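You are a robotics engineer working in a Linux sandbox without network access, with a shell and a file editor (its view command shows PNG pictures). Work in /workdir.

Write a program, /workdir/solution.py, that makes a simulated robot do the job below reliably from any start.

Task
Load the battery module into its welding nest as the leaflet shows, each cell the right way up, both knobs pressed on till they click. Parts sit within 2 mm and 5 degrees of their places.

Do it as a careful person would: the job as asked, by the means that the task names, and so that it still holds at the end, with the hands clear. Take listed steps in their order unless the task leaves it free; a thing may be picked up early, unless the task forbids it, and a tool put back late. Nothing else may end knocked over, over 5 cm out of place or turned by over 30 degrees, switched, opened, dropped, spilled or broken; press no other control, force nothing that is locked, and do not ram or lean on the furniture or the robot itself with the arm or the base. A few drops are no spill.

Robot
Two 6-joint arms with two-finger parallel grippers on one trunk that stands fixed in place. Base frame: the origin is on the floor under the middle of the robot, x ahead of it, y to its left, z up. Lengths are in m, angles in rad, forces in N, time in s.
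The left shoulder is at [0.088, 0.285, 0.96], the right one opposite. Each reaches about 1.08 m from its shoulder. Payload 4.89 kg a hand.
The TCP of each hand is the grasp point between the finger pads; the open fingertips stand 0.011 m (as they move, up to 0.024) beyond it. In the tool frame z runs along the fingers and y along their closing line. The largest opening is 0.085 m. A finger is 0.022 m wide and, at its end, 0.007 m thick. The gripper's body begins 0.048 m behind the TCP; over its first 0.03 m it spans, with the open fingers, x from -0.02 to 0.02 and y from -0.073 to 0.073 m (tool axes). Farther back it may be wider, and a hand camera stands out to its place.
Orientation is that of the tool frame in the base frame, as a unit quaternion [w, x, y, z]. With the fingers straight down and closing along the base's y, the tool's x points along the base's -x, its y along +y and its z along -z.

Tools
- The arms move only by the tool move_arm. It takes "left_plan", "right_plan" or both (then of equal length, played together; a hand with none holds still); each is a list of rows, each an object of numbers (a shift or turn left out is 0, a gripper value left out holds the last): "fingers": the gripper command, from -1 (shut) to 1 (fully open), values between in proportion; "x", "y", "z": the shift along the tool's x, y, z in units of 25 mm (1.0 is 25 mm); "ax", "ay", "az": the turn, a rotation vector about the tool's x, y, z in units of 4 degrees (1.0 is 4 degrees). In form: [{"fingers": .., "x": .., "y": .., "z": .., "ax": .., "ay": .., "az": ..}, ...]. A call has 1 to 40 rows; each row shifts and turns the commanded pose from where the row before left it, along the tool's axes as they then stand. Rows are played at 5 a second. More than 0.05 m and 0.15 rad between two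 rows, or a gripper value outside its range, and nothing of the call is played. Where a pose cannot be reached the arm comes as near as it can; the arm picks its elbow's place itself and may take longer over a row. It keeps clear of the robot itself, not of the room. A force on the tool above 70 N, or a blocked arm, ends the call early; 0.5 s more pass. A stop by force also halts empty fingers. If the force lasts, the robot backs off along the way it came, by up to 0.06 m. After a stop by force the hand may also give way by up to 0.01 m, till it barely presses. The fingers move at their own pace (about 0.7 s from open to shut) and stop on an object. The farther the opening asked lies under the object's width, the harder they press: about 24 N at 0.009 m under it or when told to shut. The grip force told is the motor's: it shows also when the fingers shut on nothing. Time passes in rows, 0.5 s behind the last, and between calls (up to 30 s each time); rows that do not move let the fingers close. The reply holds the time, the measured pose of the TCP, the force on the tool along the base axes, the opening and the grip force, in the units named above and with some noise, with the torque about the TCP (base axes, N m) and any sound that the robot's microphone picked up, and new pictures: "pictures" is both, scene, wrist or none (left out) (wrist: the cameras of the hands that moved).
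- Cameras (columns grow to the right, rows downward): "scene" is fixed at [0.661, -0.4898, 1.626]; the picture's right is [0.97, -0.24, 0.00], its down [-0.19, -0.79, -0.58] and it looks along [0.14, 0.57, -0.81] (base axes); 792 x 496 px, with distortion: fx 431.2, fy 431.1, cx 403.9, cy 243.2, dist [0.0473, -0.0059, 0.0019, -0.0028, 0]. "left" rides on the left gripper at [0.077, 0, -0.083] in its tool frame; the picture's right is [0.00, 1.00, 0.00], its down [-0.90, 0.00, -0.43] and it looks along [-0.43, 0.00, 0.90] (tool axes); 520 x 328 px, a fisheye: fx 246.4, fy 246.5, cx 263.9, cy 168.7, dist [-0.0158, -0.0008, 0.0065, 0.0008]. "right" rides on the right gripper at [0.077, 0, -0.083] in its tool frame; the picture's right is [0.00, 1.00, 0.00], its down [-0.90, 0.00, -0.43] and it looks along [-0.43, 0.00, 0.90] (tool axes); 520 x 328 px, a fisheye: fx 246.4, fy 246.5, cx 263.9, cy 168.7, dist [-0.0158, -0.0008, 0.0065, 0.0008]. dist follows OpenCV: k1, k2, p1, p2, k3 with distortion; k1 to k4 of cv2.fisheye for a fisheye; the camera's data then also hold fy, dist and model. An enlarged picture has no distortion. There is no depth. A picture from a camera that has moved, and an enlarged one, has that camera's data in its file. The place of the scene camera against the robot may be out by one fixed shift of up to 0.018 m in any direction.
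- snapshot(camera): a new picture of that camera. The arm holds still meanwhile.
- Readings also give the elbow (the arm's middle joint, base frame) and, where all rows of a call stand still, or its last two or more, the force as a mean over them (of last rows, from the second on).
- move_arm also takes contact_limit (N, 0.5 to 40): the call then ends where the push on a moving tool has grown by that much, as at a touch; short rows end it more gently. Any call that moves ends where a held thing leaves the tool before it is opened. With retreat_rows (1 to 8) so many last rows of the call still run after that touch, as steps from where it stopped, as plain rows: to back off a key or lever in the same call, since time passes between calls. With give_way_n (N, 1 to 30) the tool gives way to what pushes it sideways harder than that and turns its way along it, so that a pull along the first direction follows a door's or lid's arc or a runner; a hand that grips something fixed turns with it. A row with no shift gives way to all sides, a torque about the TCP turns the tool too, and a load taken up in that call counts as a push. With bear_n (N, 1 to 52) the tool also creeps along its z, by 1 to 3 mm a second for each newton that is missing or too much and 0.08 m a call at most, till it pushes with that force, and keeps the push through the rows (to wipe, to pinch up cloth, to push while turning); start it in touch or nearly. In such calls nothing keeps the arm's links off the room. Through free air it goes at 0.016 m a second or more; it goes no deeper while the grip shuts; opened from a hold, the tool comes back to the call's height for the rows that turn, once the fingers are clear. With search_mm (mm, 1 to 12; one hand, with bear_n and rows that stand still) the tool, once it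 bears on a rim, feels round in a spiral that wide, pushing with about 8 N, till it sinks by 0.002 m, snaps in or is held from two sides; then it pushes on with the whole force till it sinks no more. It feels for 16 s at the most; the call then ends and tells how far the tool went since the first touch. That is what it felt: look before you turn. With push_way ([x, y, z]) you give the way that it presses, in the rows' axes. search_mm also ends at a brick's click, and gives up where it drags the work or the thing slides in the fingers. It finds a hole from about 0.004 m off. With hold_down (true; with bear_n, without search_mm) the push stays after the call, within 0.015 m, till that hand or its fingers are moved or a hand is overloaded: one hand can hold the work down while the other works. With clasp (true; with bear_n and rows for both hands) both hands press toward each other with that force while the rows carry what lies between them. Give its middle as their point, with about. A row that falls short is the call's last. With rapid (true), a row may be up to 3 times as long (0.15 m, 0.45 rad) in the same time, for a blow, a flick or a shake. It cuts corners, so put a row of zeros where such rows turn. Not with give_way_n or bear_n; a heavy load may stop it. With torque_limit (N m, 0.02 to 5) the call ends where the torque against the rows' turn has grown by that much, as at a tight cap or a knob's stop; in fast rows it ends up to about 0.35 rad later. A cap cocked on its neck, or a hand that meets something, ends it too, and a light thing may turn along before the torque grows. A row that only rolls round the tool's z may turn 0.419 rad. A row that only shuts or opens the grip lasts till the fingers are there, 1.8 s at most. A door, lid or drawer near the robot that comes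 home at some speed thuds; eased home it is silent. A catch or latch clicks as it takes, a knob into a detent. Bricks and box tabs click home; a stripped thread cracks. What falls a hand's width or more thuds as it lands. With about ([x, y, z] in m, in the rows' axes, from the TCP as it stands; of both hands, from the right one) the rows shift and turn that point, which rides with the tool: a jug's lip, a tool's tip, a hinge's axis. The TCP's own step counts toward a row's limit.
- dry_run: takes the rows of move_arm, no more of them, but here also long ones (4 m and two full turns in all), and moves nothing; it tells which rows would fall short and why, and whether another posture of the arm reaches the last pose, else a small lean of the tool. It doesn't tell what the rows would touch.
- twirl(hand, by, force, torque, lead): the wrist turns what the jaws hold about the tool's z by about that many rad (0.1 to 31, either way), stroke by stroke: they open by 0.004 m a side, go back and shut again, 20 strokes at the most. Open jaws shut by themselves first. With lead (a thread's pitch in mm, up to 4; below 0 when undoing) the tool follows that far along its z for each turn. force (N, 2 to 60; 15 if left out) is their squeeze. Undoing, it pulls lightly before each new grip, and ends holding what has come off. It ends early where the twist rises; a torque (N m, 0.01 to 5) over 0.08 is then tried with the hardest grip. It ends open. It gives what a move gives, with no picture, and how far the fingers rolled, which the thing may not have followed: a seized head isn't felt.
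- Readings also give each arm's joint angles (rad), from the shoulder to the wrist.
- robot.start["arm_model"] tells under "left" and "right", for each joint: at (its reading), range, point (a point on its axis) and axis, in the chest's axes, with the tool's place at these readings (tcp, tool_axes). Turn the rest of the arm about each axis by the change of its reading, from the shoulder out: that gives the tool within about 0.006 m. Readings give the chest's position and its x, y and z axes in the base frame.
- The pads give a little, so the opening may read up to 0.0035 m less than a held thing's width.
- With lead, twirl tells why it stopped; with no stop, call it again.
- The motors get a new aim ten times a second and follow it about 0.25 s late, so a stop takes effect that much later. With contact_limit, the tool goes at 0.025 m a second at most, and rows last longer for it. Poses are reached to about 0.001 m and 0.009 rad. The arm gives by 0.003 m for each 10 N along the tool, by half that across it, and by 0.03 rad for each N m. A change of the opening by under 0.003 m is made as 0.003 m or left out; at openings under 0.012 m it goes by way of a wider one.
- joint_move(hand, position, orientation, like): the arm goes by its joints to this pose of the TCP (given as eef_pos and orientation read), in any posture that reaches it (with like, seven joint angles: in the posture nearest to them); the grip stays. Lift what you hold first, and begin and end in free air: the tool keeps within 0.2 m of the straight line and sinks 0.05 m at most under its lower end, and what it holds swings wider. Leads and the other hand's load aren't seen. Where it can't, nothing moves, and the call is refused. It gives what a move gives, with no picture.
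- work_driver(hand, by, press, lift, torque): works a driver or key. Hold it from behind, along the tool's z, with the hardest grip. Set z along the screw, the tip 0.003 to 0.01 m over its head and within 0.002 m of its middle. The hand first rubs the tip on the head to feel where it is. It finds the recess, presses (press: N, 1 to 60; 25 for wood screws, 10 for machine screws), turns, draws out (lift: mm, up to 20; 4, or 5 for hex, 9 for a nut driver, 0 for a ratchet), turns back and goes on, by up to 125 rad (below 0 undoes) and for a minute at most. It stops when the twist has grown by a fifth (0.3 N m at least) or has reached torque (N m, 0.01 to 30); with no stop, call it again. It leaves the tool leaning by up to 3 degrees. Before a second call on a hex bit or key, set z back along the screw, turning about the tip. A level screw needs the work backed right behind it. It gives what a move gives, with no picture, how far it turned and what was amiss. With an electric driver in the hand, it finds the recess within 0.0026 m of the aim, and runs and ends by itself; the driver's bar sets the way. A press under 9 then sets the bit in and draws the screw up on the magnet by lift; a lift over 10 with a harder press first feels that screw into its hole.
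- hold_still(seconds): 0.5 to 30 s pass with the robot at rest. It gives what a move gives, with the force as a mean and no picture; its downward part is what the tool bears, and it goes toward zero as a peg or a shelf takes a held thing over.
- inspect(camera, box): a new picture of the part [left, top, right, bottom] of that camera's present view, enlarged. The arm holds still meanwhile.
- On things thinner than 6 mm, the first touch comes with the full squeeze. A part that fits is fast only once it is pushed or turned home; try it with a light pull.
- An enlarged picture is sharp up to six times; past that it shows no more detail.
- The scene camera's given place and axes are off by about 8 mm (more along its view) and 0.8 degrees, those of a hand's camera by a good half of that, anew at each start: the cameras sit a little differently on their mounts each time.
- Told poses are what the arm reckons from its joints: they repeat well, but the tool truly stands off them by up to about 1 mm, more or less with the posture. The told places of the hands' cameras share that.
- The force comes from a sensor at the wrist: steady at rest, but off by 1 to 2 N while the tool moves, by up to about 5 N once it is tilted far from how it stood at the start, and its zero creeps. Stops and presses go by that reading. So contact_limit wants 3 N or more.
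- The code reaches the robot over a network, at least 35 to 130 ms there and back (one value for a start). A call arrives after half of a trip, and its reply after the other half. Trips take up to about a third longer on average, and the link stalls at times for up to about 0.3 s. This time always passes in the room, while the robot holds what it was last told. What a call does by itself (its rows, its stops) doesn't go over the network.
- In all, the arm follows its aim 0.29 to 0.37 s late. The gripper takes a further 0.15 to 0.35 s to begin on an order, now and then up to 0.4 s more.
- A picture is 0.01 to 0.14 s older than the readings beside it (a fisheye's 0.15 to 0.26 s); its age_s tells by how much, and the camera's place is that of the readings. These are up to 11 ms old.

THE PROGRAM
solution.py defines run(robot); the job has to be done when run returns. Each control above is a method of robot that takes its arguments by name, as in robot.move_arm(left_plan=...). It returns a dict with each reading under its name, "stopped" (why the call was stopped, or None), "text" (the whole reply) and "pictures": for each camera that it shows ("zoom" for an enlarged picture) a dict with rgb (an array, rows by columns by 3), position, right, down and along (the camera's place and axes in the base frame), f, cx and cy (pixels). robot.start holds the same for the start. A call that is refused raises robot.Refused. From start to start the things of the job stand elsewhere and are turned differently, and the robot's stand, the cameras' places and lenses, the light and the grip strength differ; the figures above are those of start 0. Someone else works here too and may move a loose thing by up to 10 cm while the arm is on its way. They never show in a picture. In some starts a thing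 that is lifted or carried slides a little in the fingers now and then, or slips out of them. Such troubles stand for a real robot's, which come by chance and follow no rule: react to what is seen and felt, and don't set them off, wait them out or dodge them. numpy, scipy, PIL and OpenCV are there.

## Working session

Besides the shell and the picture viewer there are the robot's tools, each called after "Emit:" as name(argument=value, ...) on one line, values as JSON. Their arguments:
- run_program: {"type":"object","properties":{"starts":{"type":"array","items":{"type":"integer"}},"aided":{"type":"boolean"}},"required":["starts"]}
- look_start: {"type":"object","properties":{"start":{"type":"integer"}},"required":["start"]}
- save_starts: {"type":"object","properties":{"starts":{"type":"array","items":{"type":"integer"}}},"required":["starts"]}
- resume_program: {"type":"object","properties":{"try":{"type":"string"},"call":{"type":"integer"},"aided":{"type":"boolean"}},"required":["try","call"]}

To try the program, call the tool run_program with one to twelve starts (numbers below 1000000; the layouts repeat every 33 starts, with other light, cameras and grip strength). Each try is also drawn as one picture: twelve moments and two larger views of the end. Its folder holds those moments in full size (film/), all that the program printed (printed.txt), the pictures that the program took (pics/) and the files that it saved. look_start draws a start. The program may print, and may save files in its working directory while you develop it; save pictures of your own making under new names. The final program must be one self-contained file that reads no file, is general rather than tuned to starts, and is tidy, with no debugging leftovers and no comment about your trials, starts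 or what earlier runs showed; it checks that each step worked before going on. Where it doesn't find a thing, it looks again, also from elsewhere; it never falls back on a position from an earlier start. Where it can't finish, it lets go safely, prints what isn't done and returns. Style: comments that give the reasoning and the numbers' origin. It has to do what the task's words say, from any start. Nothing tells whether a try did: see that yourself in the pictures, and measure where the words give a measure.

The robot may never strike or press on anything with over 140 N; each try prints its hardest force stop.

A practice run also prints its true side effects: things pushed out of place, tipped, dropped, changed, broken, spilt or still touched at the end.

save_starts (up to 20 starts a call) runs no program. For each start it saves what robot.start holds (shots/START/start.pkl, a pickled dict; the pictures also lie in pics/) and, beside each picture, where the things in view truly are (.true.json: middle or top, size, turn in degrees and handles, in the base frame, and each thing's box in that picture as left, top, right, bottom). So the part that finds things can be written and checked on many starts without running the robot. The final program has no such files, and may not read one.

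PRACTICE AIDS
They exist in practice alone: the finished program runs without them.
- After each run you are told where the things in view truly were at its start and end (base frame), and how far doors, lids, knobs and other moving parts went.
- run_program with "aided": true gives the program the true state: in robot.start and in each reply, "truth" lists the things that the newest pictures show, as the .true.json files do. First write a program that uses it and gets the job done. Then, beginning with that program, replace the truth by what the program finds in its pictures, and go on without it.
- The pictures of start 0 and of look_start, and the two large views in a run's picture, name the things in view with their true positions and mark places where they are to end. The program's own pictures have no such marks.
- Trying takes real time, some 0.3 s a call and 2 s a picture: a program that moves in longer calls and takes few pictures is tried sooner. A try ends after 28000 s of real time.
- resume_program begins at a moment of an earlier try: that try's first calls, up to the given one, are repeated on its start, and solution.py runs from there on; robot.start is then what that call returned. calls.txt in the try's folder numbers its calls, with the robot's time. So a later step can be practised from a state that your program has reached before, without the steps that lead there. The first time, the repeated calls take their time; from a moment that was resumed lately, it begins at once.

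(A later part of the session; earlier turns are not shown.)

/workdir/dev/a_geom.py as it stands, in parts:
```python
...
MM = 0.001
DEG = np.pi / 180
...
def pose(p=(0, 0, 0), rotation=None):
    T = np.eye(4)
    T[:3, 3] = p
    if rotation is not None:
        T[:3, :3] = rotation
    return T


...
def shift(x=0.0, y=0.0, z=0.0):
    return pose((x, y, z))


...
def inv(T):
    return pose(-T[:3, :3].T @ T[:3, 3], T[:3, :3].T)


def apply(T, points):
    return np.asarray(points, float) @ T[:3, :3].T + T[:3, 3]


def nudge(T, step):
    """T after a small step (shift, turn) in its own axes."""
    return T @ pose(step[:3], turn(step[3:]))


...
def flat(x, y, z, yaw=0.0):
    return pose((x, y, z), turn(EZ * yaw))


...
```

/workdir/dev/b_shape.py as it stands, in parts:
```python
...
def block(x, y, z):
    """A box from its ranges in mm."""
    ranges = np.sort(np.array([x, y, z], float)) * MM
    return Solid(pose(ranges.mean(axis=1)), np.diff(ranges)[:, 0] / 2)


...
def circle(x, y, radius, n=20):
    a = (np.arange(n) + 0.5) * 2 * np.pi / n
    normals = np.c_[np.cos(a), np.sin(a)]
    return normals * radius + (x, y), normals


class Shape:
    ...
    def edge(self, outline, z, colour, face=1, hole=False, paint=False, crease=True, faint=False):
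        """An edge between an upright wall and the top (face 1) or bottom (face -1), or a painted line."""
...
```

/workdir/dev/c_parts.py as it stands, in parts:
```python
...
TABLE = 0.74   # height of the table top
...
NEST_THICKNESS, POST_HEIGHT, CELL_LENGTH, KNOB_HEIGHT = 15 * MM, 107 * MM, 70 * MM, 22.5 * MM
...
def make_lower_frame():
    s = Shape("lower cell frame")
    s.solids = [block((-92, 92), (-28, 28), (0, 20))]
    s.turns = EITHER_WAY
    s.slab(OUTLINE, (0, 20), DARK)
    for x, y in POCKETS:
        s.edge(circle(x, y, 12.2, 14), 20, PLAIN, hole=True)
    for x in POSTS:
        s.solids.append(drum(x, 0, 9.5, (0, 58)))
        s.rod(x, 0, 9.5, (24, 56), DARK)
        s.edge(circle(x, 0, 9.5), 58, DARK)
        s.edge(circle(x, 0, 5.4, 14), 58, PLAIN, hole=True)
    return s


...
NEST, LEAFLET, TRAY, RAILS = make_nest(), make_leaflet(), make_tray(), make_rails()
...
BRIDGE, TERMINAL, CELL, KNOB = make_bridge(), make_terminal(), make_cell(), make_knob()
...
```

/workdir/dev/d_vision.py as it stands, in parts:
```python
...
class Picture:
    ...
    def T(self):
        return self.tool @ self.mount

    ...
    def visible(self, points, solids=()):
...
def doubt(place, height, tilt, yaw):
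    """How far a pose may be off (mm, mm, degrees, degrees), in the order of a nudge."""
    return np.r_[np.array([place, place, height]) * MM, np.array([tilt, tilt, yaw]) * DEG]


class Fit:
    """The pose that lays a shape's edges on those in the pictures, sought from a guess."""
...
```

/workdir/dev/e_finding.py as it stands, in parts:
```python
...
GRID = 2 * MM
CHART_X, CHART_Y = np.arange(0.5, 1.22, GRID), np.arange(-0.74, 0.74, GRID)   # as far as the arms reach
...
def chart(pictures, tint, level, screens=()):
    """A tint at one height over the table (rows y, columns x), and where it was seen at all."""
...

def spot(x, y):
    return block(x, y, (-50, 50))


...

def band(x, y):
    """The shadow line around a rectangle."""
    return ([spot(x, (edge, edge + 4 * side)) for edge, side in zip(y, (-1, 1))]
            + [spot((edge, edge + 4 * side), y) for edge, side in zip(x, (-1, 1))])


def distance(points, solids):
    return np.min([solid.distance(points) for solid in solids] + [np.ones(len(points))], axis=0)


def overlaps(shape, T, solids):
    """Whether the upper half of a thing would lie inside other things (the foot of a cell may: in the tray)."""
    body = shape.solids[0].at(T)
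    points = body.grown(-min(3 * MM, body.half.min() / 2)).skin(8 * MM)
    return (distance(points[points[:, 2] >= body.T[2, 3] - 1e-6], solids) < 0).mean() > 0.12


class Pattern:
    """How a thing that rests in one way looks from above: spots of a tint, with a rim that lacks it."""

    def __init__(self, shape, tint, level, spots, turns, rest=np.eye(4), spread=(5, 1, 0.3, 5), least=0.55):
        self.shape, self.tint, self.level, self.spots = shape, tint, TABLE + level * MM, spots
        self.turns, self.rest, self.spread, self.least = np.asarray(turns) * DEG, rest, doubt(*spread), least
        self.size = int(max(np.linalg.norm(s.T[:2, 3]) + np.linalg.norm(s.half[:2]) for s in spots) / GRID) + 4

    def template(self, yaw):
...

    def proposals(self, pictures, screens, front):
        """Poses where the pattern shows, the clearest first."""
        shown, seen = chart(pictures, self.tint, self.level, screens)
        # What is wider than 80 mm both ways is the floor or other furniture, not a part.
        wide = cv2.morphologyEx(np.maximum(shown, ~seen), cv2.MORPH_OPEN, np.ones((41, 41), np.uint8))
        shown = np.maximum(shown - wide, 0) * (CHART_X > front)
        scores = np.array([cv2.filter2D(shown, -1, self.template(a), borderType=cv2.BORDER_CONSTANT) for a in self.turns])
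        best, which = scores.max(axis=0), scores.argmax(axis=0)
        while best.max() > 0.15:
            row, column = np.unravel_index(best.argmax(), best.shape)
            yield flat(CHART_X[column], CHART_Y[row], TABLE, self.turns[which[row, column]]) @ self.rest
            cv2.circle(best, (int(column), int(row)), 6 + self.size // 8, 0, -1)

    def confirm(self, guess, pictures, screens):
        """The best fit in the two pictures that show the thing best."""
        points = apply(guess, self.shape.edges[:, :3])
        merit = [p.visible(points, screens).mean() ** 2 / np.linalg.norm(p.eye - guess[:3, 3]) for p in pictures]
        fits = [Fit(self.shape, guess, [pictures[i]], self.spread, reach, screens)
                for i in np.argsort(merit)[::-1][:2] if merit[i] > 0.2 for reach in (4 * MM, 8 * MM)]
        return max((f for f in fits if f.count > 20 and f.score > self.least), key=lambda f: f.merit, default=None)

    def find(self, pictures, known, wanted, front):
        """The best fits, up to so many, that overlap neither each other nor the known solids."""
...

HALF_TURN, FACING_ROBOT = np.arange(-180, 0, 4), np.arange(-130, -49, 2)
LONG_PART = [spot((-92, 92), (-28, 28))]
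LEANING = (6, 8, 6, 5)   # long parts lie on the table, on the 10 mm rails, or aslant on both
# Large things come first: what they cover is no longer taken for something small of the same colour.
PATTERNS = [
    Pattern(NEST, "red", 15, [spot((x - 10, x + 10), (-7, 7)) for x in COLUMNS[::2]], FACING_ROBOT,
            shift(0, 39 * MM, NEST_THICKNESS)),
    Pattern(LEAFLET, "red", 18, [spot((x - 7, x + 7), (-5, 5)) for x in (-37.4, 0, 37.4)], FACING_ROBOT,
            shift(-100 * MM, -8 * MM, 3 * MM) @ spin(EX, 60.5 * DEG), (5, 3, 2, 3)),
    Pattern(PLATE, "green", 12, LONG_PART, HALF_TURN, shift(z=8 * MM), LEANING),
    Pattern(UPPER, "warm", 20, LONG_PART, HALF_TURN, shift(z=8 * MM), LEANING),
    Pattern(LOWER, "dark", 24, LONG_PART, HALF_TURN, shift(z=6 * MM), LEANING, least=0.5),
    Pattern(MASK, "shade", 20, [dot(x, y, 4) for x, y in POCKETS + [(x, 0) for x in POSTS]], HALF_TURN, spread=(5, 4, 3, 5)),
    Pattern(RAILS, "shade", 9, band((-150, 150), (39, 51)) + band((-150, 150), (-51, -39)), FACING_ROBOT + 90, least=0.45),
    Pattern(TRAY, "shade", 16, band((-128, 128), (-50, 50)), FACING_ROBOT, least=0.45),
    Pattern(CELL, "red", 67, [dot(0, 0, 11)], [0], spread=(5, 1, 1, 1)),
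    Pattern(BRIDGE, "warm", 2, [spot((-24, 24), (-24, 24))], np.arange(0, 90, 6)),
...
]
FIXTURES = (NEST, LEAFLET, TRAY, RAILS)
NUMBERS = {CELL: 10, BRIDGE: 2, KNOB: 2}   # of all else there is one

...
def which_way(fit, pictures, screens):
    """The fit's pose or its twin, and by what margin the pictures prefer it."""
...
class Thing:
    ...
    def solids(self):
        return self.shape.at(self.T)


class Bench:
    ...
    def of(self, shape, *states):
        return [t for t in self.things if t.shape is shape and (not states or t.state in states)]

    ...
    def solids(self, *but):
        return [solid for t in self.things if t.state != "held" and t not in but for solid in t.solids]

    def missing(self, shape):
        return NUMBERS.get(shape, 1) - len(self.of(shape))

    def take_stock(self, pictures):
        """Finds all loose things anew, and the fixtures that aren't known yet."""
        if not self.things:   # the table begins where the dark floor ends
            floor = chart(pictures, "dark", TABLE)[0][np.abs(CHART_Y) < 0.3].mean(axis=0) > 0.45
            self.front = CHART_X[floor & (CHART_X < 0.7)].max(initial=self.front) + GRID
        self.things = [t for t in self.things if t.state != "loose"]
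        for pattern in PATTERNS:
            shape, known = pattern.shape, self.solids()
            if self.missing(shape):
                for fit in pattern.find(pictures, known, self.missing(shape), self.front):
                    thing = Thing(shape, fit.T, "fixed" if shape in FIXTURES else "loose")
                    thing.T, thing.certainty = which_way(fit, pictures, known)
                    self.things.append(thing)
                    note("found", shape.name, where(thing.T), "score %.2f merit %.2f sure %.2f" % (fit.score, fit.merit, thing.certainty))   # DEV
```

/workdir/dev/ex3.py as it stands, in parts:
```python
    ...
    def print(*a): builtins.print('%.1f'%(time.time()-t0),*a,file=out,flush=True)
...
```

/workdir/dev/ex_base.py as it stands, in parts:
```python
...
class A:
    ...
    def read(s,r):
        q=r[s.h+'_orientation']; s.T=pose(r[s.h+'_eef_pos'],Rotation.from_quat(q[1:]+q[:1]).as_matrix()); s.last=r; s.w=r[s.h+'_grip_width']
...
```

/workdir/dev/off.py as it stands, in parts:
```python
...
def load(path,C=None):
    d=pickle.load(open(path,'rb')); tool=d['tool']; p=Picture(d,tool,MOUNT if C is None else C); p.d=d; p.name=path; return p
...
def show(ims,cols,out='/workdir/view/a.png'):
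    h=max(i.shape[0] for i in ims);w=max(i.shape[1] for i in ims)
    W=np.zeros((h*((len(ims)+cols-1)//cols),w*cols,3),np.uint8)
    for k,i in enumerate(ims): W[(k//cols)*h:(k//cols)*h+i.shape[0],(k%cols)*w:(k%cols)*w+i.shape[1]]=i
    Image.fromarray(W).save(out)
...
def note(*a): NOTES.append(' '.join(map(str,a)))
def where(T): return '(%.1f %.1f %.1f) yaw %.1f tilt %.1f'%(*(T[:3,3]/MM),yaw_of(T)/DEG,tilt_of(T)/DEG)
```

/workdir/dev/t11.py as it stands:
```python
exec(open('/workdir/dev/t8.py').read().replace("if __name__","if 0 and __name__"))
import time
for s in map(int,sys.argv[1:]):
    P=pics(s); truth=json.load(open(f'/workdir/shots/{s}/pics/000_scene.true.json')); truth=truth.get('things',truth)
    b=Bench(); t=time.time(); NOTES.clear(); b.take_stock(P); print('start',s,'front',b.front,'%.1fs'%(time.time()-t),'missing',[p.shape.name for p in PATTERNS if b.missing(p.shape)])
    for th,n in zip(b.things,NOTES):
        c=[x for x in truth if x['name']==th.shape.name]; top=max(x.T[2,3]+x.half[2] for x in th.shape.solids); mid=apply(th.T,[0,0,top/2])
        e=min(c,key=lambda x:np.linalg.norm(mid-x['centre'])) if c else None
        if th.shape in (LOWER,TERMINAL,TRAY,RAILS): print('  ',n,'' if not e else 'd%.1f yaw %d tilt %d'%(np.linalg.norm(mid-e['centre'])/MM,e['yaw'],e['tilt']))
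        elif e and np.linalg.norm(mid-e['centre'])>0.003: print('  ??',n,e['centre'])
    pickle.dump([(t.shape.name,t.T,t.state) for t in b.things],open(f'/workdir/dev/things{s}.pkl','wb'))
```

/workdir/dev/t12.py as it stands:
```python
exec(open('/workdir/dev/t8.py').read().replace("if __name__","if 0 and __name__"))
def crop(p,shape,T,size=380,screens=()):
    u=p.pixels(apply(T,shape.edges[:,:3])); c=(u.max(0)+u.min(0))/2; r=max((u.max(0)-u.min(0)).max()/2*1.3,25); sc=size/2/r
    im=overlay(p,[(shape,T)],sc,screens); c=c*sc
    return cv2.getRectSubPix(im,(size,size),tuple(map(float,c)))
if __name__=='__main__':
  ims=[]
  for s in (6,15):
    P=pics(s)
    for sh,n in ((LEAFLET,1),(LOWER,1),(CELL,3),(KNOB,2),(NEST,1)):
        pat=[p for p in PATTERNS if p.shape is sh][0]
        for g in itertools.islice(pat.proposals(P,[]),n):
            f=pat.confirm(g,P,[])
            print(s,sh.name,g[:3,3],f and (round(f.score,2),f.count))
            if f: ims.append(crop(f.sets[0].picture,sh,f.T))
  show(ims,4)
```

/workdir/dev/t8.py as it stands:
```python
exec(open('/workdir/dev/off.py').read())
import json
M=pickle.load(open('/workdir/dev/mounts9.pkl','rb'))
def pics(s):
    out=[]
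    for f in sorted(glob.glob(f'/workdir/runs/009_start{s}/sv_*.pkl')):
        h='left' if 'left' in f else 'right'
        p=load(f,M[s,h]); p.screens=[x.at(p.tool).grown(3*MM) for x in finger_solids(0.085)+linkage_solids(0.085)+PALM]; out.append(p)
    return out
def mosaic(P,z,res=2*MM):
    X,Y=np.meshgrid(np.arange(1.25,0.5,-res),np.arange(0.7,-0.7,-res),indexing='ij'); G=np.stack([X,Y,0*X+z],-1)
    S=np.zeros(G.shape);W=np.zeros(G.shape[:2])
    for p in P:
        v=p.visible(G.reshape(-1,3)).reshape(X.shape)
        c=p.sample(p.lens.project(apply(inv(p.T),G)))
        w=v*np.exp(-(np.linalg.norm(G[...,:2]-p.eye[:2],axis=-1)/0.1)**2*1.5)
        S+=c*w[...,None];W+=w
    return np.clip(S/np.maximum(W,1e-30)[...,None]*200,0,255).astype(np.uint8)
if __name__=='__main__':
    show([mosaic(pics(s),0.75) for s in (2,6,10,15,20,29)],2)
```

View /workdir/view/a.png

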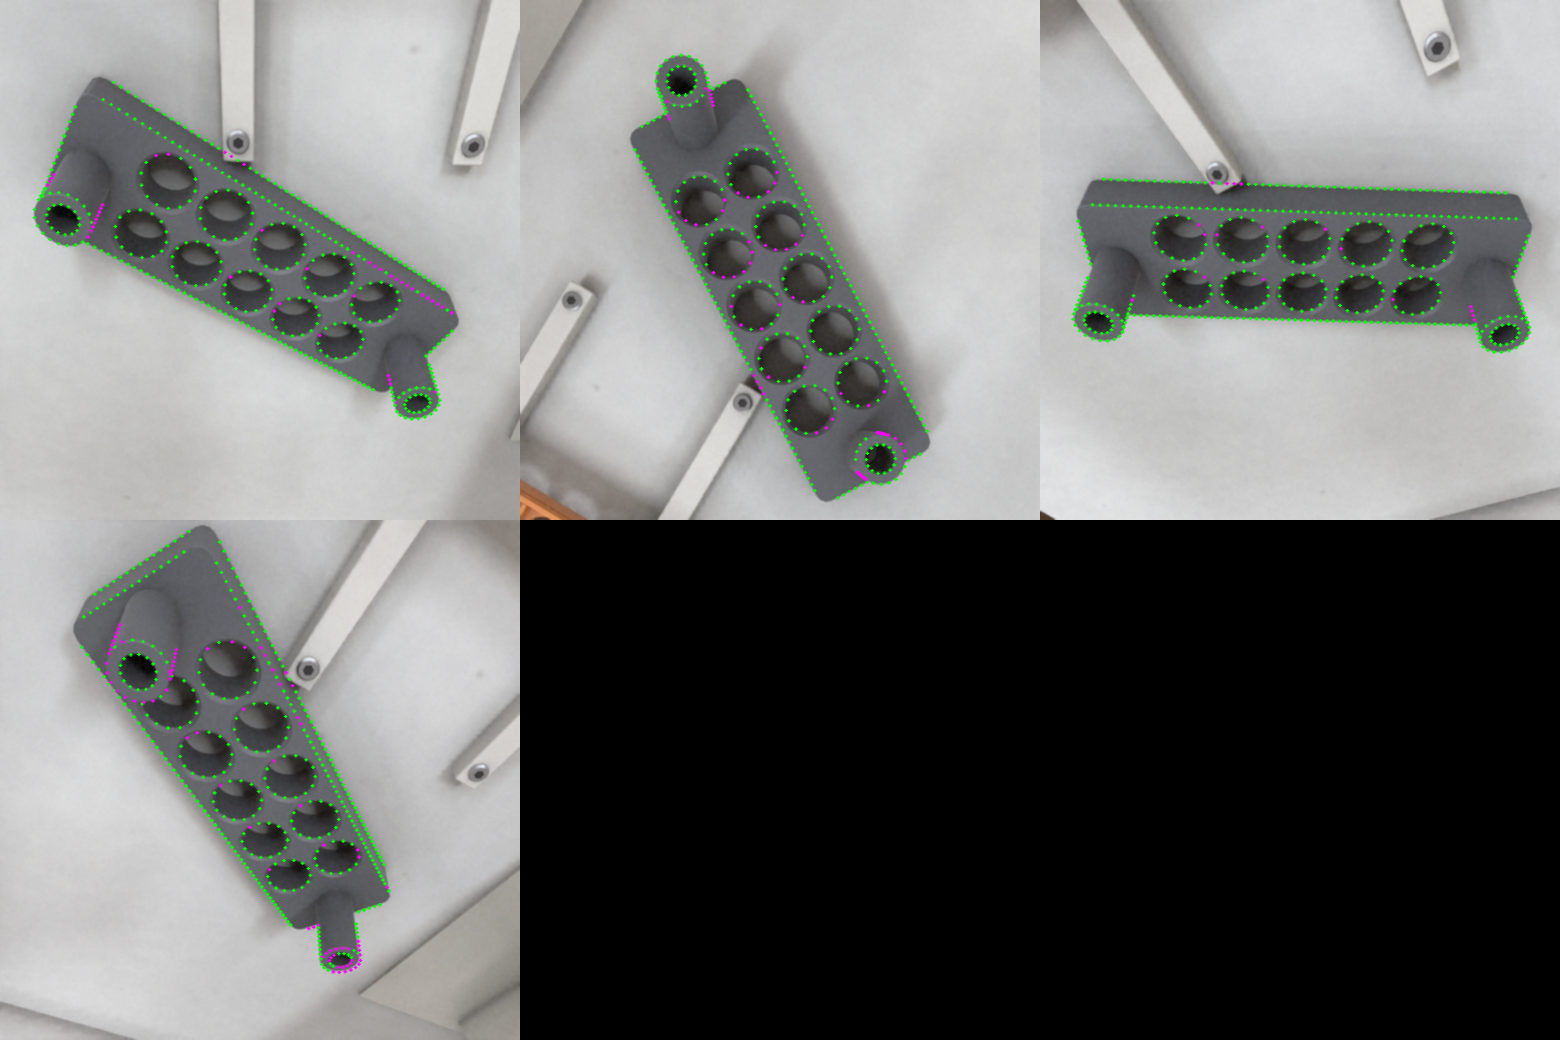

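```bash
cd /workdir; python3 - <<'EOF'
s=open('dev/c_parts.py').read()
s=s.replace("[block((-92, 92), (-28, 28), (0, 20))]","[block((-92, 92), (-28, 28), (0, 19))]")
s=s.replace("s.edge(circle(x, y, 12.2, 14), 20, PLAIN, hole=True)","s.edge(circle(x, y, 10.75, 14), 18.6, LIGHT, hole=True, paint=True)   # below the pocket's chamfer")
s=s.replace("s.rod(x, 0, 9.5, (24, 56), DARK)","s.rod(x, 0, 9.5, (36, 56), DARK)").replace("s.edge(circle(x, 0, 5.4, 14), 58, PLAIN, hole=True)","s.edge(circle(x, 0, 5.45, 14), 58, LIGHT, hole=True, paint=True)")
open('dev/c_parts.py','w').write(s)
s=open('dev/d_vision.py').read()
s+='''

def search(shape, guess, pictures, spread, reach, screens=(), tries=12):
    """The best fit from the guess and, unless that is convincing, from starts scattered about it."""
    middle = pose(shape.solids[0].T[:3, 3])
    steps = np.random.default_rng(0).uniform(-1.4, 1.4, (tries, 6)) * spread
    best = Fit(shape, guess, pictures, spread, reach, screens)
    for step in steps:
        if best.score > 0.8 or not best.count:
            break
        fit = Fit(shape, guess, pictures, spread, reach, screens, nudge(guess @ middle, step) @ inv(middle))
        best = max(best, fit, key=lambda f: f.merit)
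    return best
'''
open('dev/d_vision.py','w').write(s)
s=open('dev/e_finding.py').read()
a=s.index('def band('); b=s.index('def distance('); s=s[:a]+s[b:]
a=s.index('    Pattern(RAILS'); b=s.index('    Pattern(CELL'); s=s[:a]+s[b:]
s=s.replace('''def spot(x, y):''','''def table_top(pictures):
    """Which of the chart is table, and where its front edge is: the floor around it is dark."""
    floor = chart(pictures, "dark", TABLE)[0]
    columns = (floor[np.abs(CHART_Y) < 0.3].mean(axis=0) > 0.45) & (CHART_X < 0.7)
    front = CHART_X[columns].max(initial=CHART_X[0]) + GRID
    rows = floor[:, (CHART_X > front) & (CHART_X < front + 0.35)].mean(axis=1) > 0.7
    return np.outer(~rows, CHART_X > front), front


def spot(x, y):''')
s=s.replace("def proposals(self, pictures, screens, front):","def proposals(self, pictures, screens, table):").replace("* (CHART_X > front)\n        scores","* table\n        scores")
s=s.replace("6 + self.size // 8","self.size // 2 + 1")
a=s.index('    def confirm('); b=s.index('HALF_TURN, FACING')
s=s[:a]+'''    def find(self, pictures, known, wanted, table):
        """The best fits, up to so many, that overlap neither each other nor the known solids."""
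        found, taken, fits = [], list(known), []
        for guess in itertools.islice(self.proposals(pictures, known, table), wanted + 5):
            fits.append(confirm(self.shape, guess, pictures, self.spread, known, self.tries))
            if sum(f.merit > 0.72 for f in fits) == wanted:
                break
        for fit in sorted(fits, key=lambda f: -f.merit):
            if len(found) < wanted and fit.score > 0.55 and fit.merit > 0.4 and not overlaps(self.shape, fit.T, taken):
                found.append(fit)
                taken += self.shape.at(fit.T)
        return found


'''+s[b:]
s=s.replace('''class Pattern:''','''def confirm(shape, guess, pictures, spread, screens, tries=4):
    """The better fit of those in the two pictures that show the place best."""
    points = apply(guess, shape.edges[:, :3])
    merit = np.array([p.visible(points, screens).mean() ** 2 / np.linalg.norm(p.eye - guess[:3, 3]) for p in pictures])
    return max((search(shape, guess, [pictures[i]], spread, 5.5 * MM, screens, tries)
                for i in np.argsort(-merit)[:2] if merit[i] >= 0.3 * merit.max()), key=lambda f: f.merit)


class Pattern:''')
s=s.replace("spread=(5, 1, 0.3, 5), least=0.55):","spread=(4, 1, 0.3, 4), tries=4):").replace("self.spread, self.least = np.asarray(turns) * DEG, rest, doubt(*spread), least","self.spread, self.tries = np.asarray(turns) * DEG, rest, doubt(*spread), tries")
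s=s.replace("LEANING, least=0.5)","LEANING, 50)").replace("shift(z=8 * MM), LEANING),","shift(z=8 * MM), LEANING, 16),").replace("LEANING = (6, 8, 6, 5)","LEANING = (7, 6, 8, 4)")
s=s.replace('''FIXTURES = (NEST, LEAFLET, TRAY, RAILS)
''','''# The tray and the rails are screwed down with the nest, so they are looked for beside it.
BESIDE_NEST = {TRAY: flat(-0.275, 0.02, -NEST_THICKNESS), RAILS: flat(0.27, -0.005, -NEST_THICKNESS, np.pi / 2)}
''')
a=s.index('    def take_stock(')
s=s[:a]+'''    def take_stock(self, pictures):
        """Finds all loose things anew, and the fixtures that aren't known yet."""
        table, self.front = table_top(pictures)
        self.things = [t for t in self.things if t.state != "loose"]
        for pattern in PATTERNS:
            shape, known = pattern.shape, self.solids()
            if shape is CELL and self.of(NEST):   # the long parts that cover the rails are known by now
                self.find_beside_nest(pictures)
                known = self.solids()
            for fit in pattern.find(pictures, known, self.missing(shape), table) if self.missing(shape) else ():
                thing = Thing(shape, fit.T, "fixed" if shape in (NEST, LEAFLET) else "loose")
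                thing.T, thing.certainty = which_way(fit, pictures, known)
                self.things.append(thing)
                note("found", shape.name, where(thing.T), "score %.2f merit %.2f sure %.2f" % (fit.score, fit.merit, thing.certainty))   # DEV

    def find_beside_nest(self, pictures):
        for shape, place in BESIDE_NEST.items():
            if self.missing(shape):
                fit = confirm(shape, self.nest @ place, pictures, doubt(4, 0.5, 0.1, 1), self.solids())
                if fit.score > 0.4:
                    self.things.append(Thing(shape, fit.T, "fixed"))
                    note("found", shape.name, where(fit.T), "score %.2f merit %.2f" % (fit.score, fit.merit))   # DEV
'''
open('dev/e_finding.py','w').write(s)
EOF
export OPENBLAS_NUM_THREADS=1; (python3 dev/t11.py 2 6 10 > /tmp/o1 2>&1 &  python3 dev/t11.py 15 20 29 > /tmp/o2 2>&1; wait); cat /tmp/o1 /tmp/o2
```

```text
start 2 front 0.5880000000000001 13.3s missing []
   found lower cell frame (1029.3 -320.0 746.1) yaw -144.7 tilt 3.7 score 0.89 merit 0.88 sure inf d2.0 yaw -145 tilt 4
   found cell tray (854.4 232.3 740.0) yaw -89.7 tilt 0.0 score 0.56 merit 0.52 
   found rails (831.2 -310.7 740.0) yaw -0.2 tilt 0.0 score 0.98 merit 0.61 
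  ?? found bridge bus bar (639.5 -23.0 740.1) yaw 169.6 tilt 0.0 score 0.97 merit 0.95 sure 0.22 [0.637, -0.021, 0.746]
   found terminal bus bar (936.3 40.6 740.0) yaw -162.8 tilt 0.0 score 0.98 merit 0.91 sure 0.29 
start 6 front 0.5860000000000001 12.9s missing ['terminal bus bar']
   found lower cell frame (933.4 -328.0 746.9) yaw -98.0 tilt 4.4 score 0.74 merit 0.73 sure inf d0.9 yaw -98 tilt 5
   found cell tray (855.1 135.7 740.0) yaw -90.0 tilt 0.0 score 0.61 merit 0.61 
   found rails (830.1 -410.7 740.1) yaw 0.2 tilt 0.0 score 1.00 merit 0.64 
start 10 front 0.5860000000000001 10.7s missing ['terminal bus bar']
   found lower cell frame (986.8 -401.3 748.4) yaw -42.4 tilt 12.1 score 0.85 merit 0.84 sure inf d1.6 yaw -43 tilt 13
   found cell tray (852.3 185.5 740.1) yaw -89.9 tilt 0.1 score 0.60 merit 0.57 
   found rails (831.2 -360.4 740.1) yaw 0.1 tilt 0.1 score 1.00 merit 0.67 
start 15 front 0.5860000000000001 12.7s missing ['terminal bus bar']
   found lower cell frame (967.7 -264.9 746.8) yaw -7.9 tilt 14.1 score 0.91 merit 0.76 sure inf d4.3 yaw -8 tilt 14
   found cell tray (853.3 334.4 740.0) yaw -90.0 tilt 0.0 score 0.64 merit 0.61 
   found rails (829.4 -210.6 739.9) yaw -0.3 tilt 0.0 score 0.98 merit 0.66 
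start 20 front 0.5860000000000001 13.1s missing ['terminal bus bar']
   found lower cell frame (937.2 -446.6 748.1) yaw -105.4 tilt 5.0 score 0.76 merit 0.75 sure inf d0.1 yaw 74 tilt 5
   found cell tray (853.3 34.9 740.1) yaw -90.0 tilt 0.0 score 0.91 merit 0.71 
   found rails (829.8 -510.1 739.9) yaw 0.1 tilt 0.0 score 0.98 merit 0.70 
start 29 front 0.5860000000000001 12.7s missing ['terminal bus bar']
   found lower cell frame (871.3 -288.8 749.9) yaw -60.0 tilt 1.3 score 0.90 merit 0.78 sure inf d2.0 yaw 120 tilt 0
   found cell tray (854.5 234.8 740.2) yaw -90.0 tilt 0.0 score 0.82 merit 0.66 
   found rails (831.6 -309.0 740.0) yaw 0.0 tilt 0.0 score 0.96 merit 0.59 
```

```bash
cd /workdir; cat > /tmp/m.py <<'EOF'
exec(open('/workdir/dev/t13.py').read().split("def leaf")[0])
SH={x.name:x for x in (NEST,LEAFLET,TRAY,RAILS,PLATE,LOWER,UPPER,MASK,BRIDGE,TERMINAL,CELL,KNOB)}
ims=[]
for s in (6,15,20):
    P=pics(s); known=[x for n,T,st in pickle.load(open(f'/workdir/dev/things{s}.pkl','rb')) if n!='knob' for x in SH[n].at(T)]
    pat=[p for p in PATTERNS if p.shape is TERMINAL][0]
    for g in itertools.islice(pat.proposals(P,known,table_top(P)[0]),4):
        f=confirm(TERMINAL,g,P,pat.spread,known); print(s,where(g),'%.2f %.2f'%(f.score,f.merit),f.count,overlaps(TERMINAL,f.T,known))
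        if f.count: ims.append(crop(f.sets[0].picture,TERMINAL,f.T,300))
show(ims,4)
EOF
python3 /tmp/m.py
```

```text
6 (746.0 -140.0 740.0) yaw 36.0 tilt 0.0 0.84 0.61 19 True
6 (724.0 -158.0 740.0) yaw 36.0 tilt 0.0 1.00 0.81 33 True
6 (640.0 -100.0 740.0) yaw 114.0 tilt 0.0 0.94 0.77 33 True
6 (1018.0 28.0 740.0) yaw 72.0 tilt 0.0 0.91 0.91 66 False
15 (694.0 110.0 740.0) yaw 0.0 tilt 0.0 1.00 0.81 33 True
15 (724.0 108.0 740.0) yaw 0.0 tilt 0.0 1.00 0.72 19 True
15 (974.0 -124.0 740.0) yaw 18.0 tilt 0.0 1.00 0.93 53 False
15 (912.0 -14.0 740.0) yaw 78.0 tilt 0.0 0.88 0.72 34 True
20 (662.0 -166.0 740.0) yaw 174.0 tilt 0.0 0.91 0.67 22 True
20 (634.0 -162.0 740.0) yaw 174.0 tilt 0.0 0.95 0.68 19 True
20 (668.0 -10.0 740.0) yaw 120.0 tilt 0.0 1.00 0.76 25 True
20 (682.0 -34.0 740.0) yaw 120.0 tilt 0.0 1.00 0.81 33 True
```

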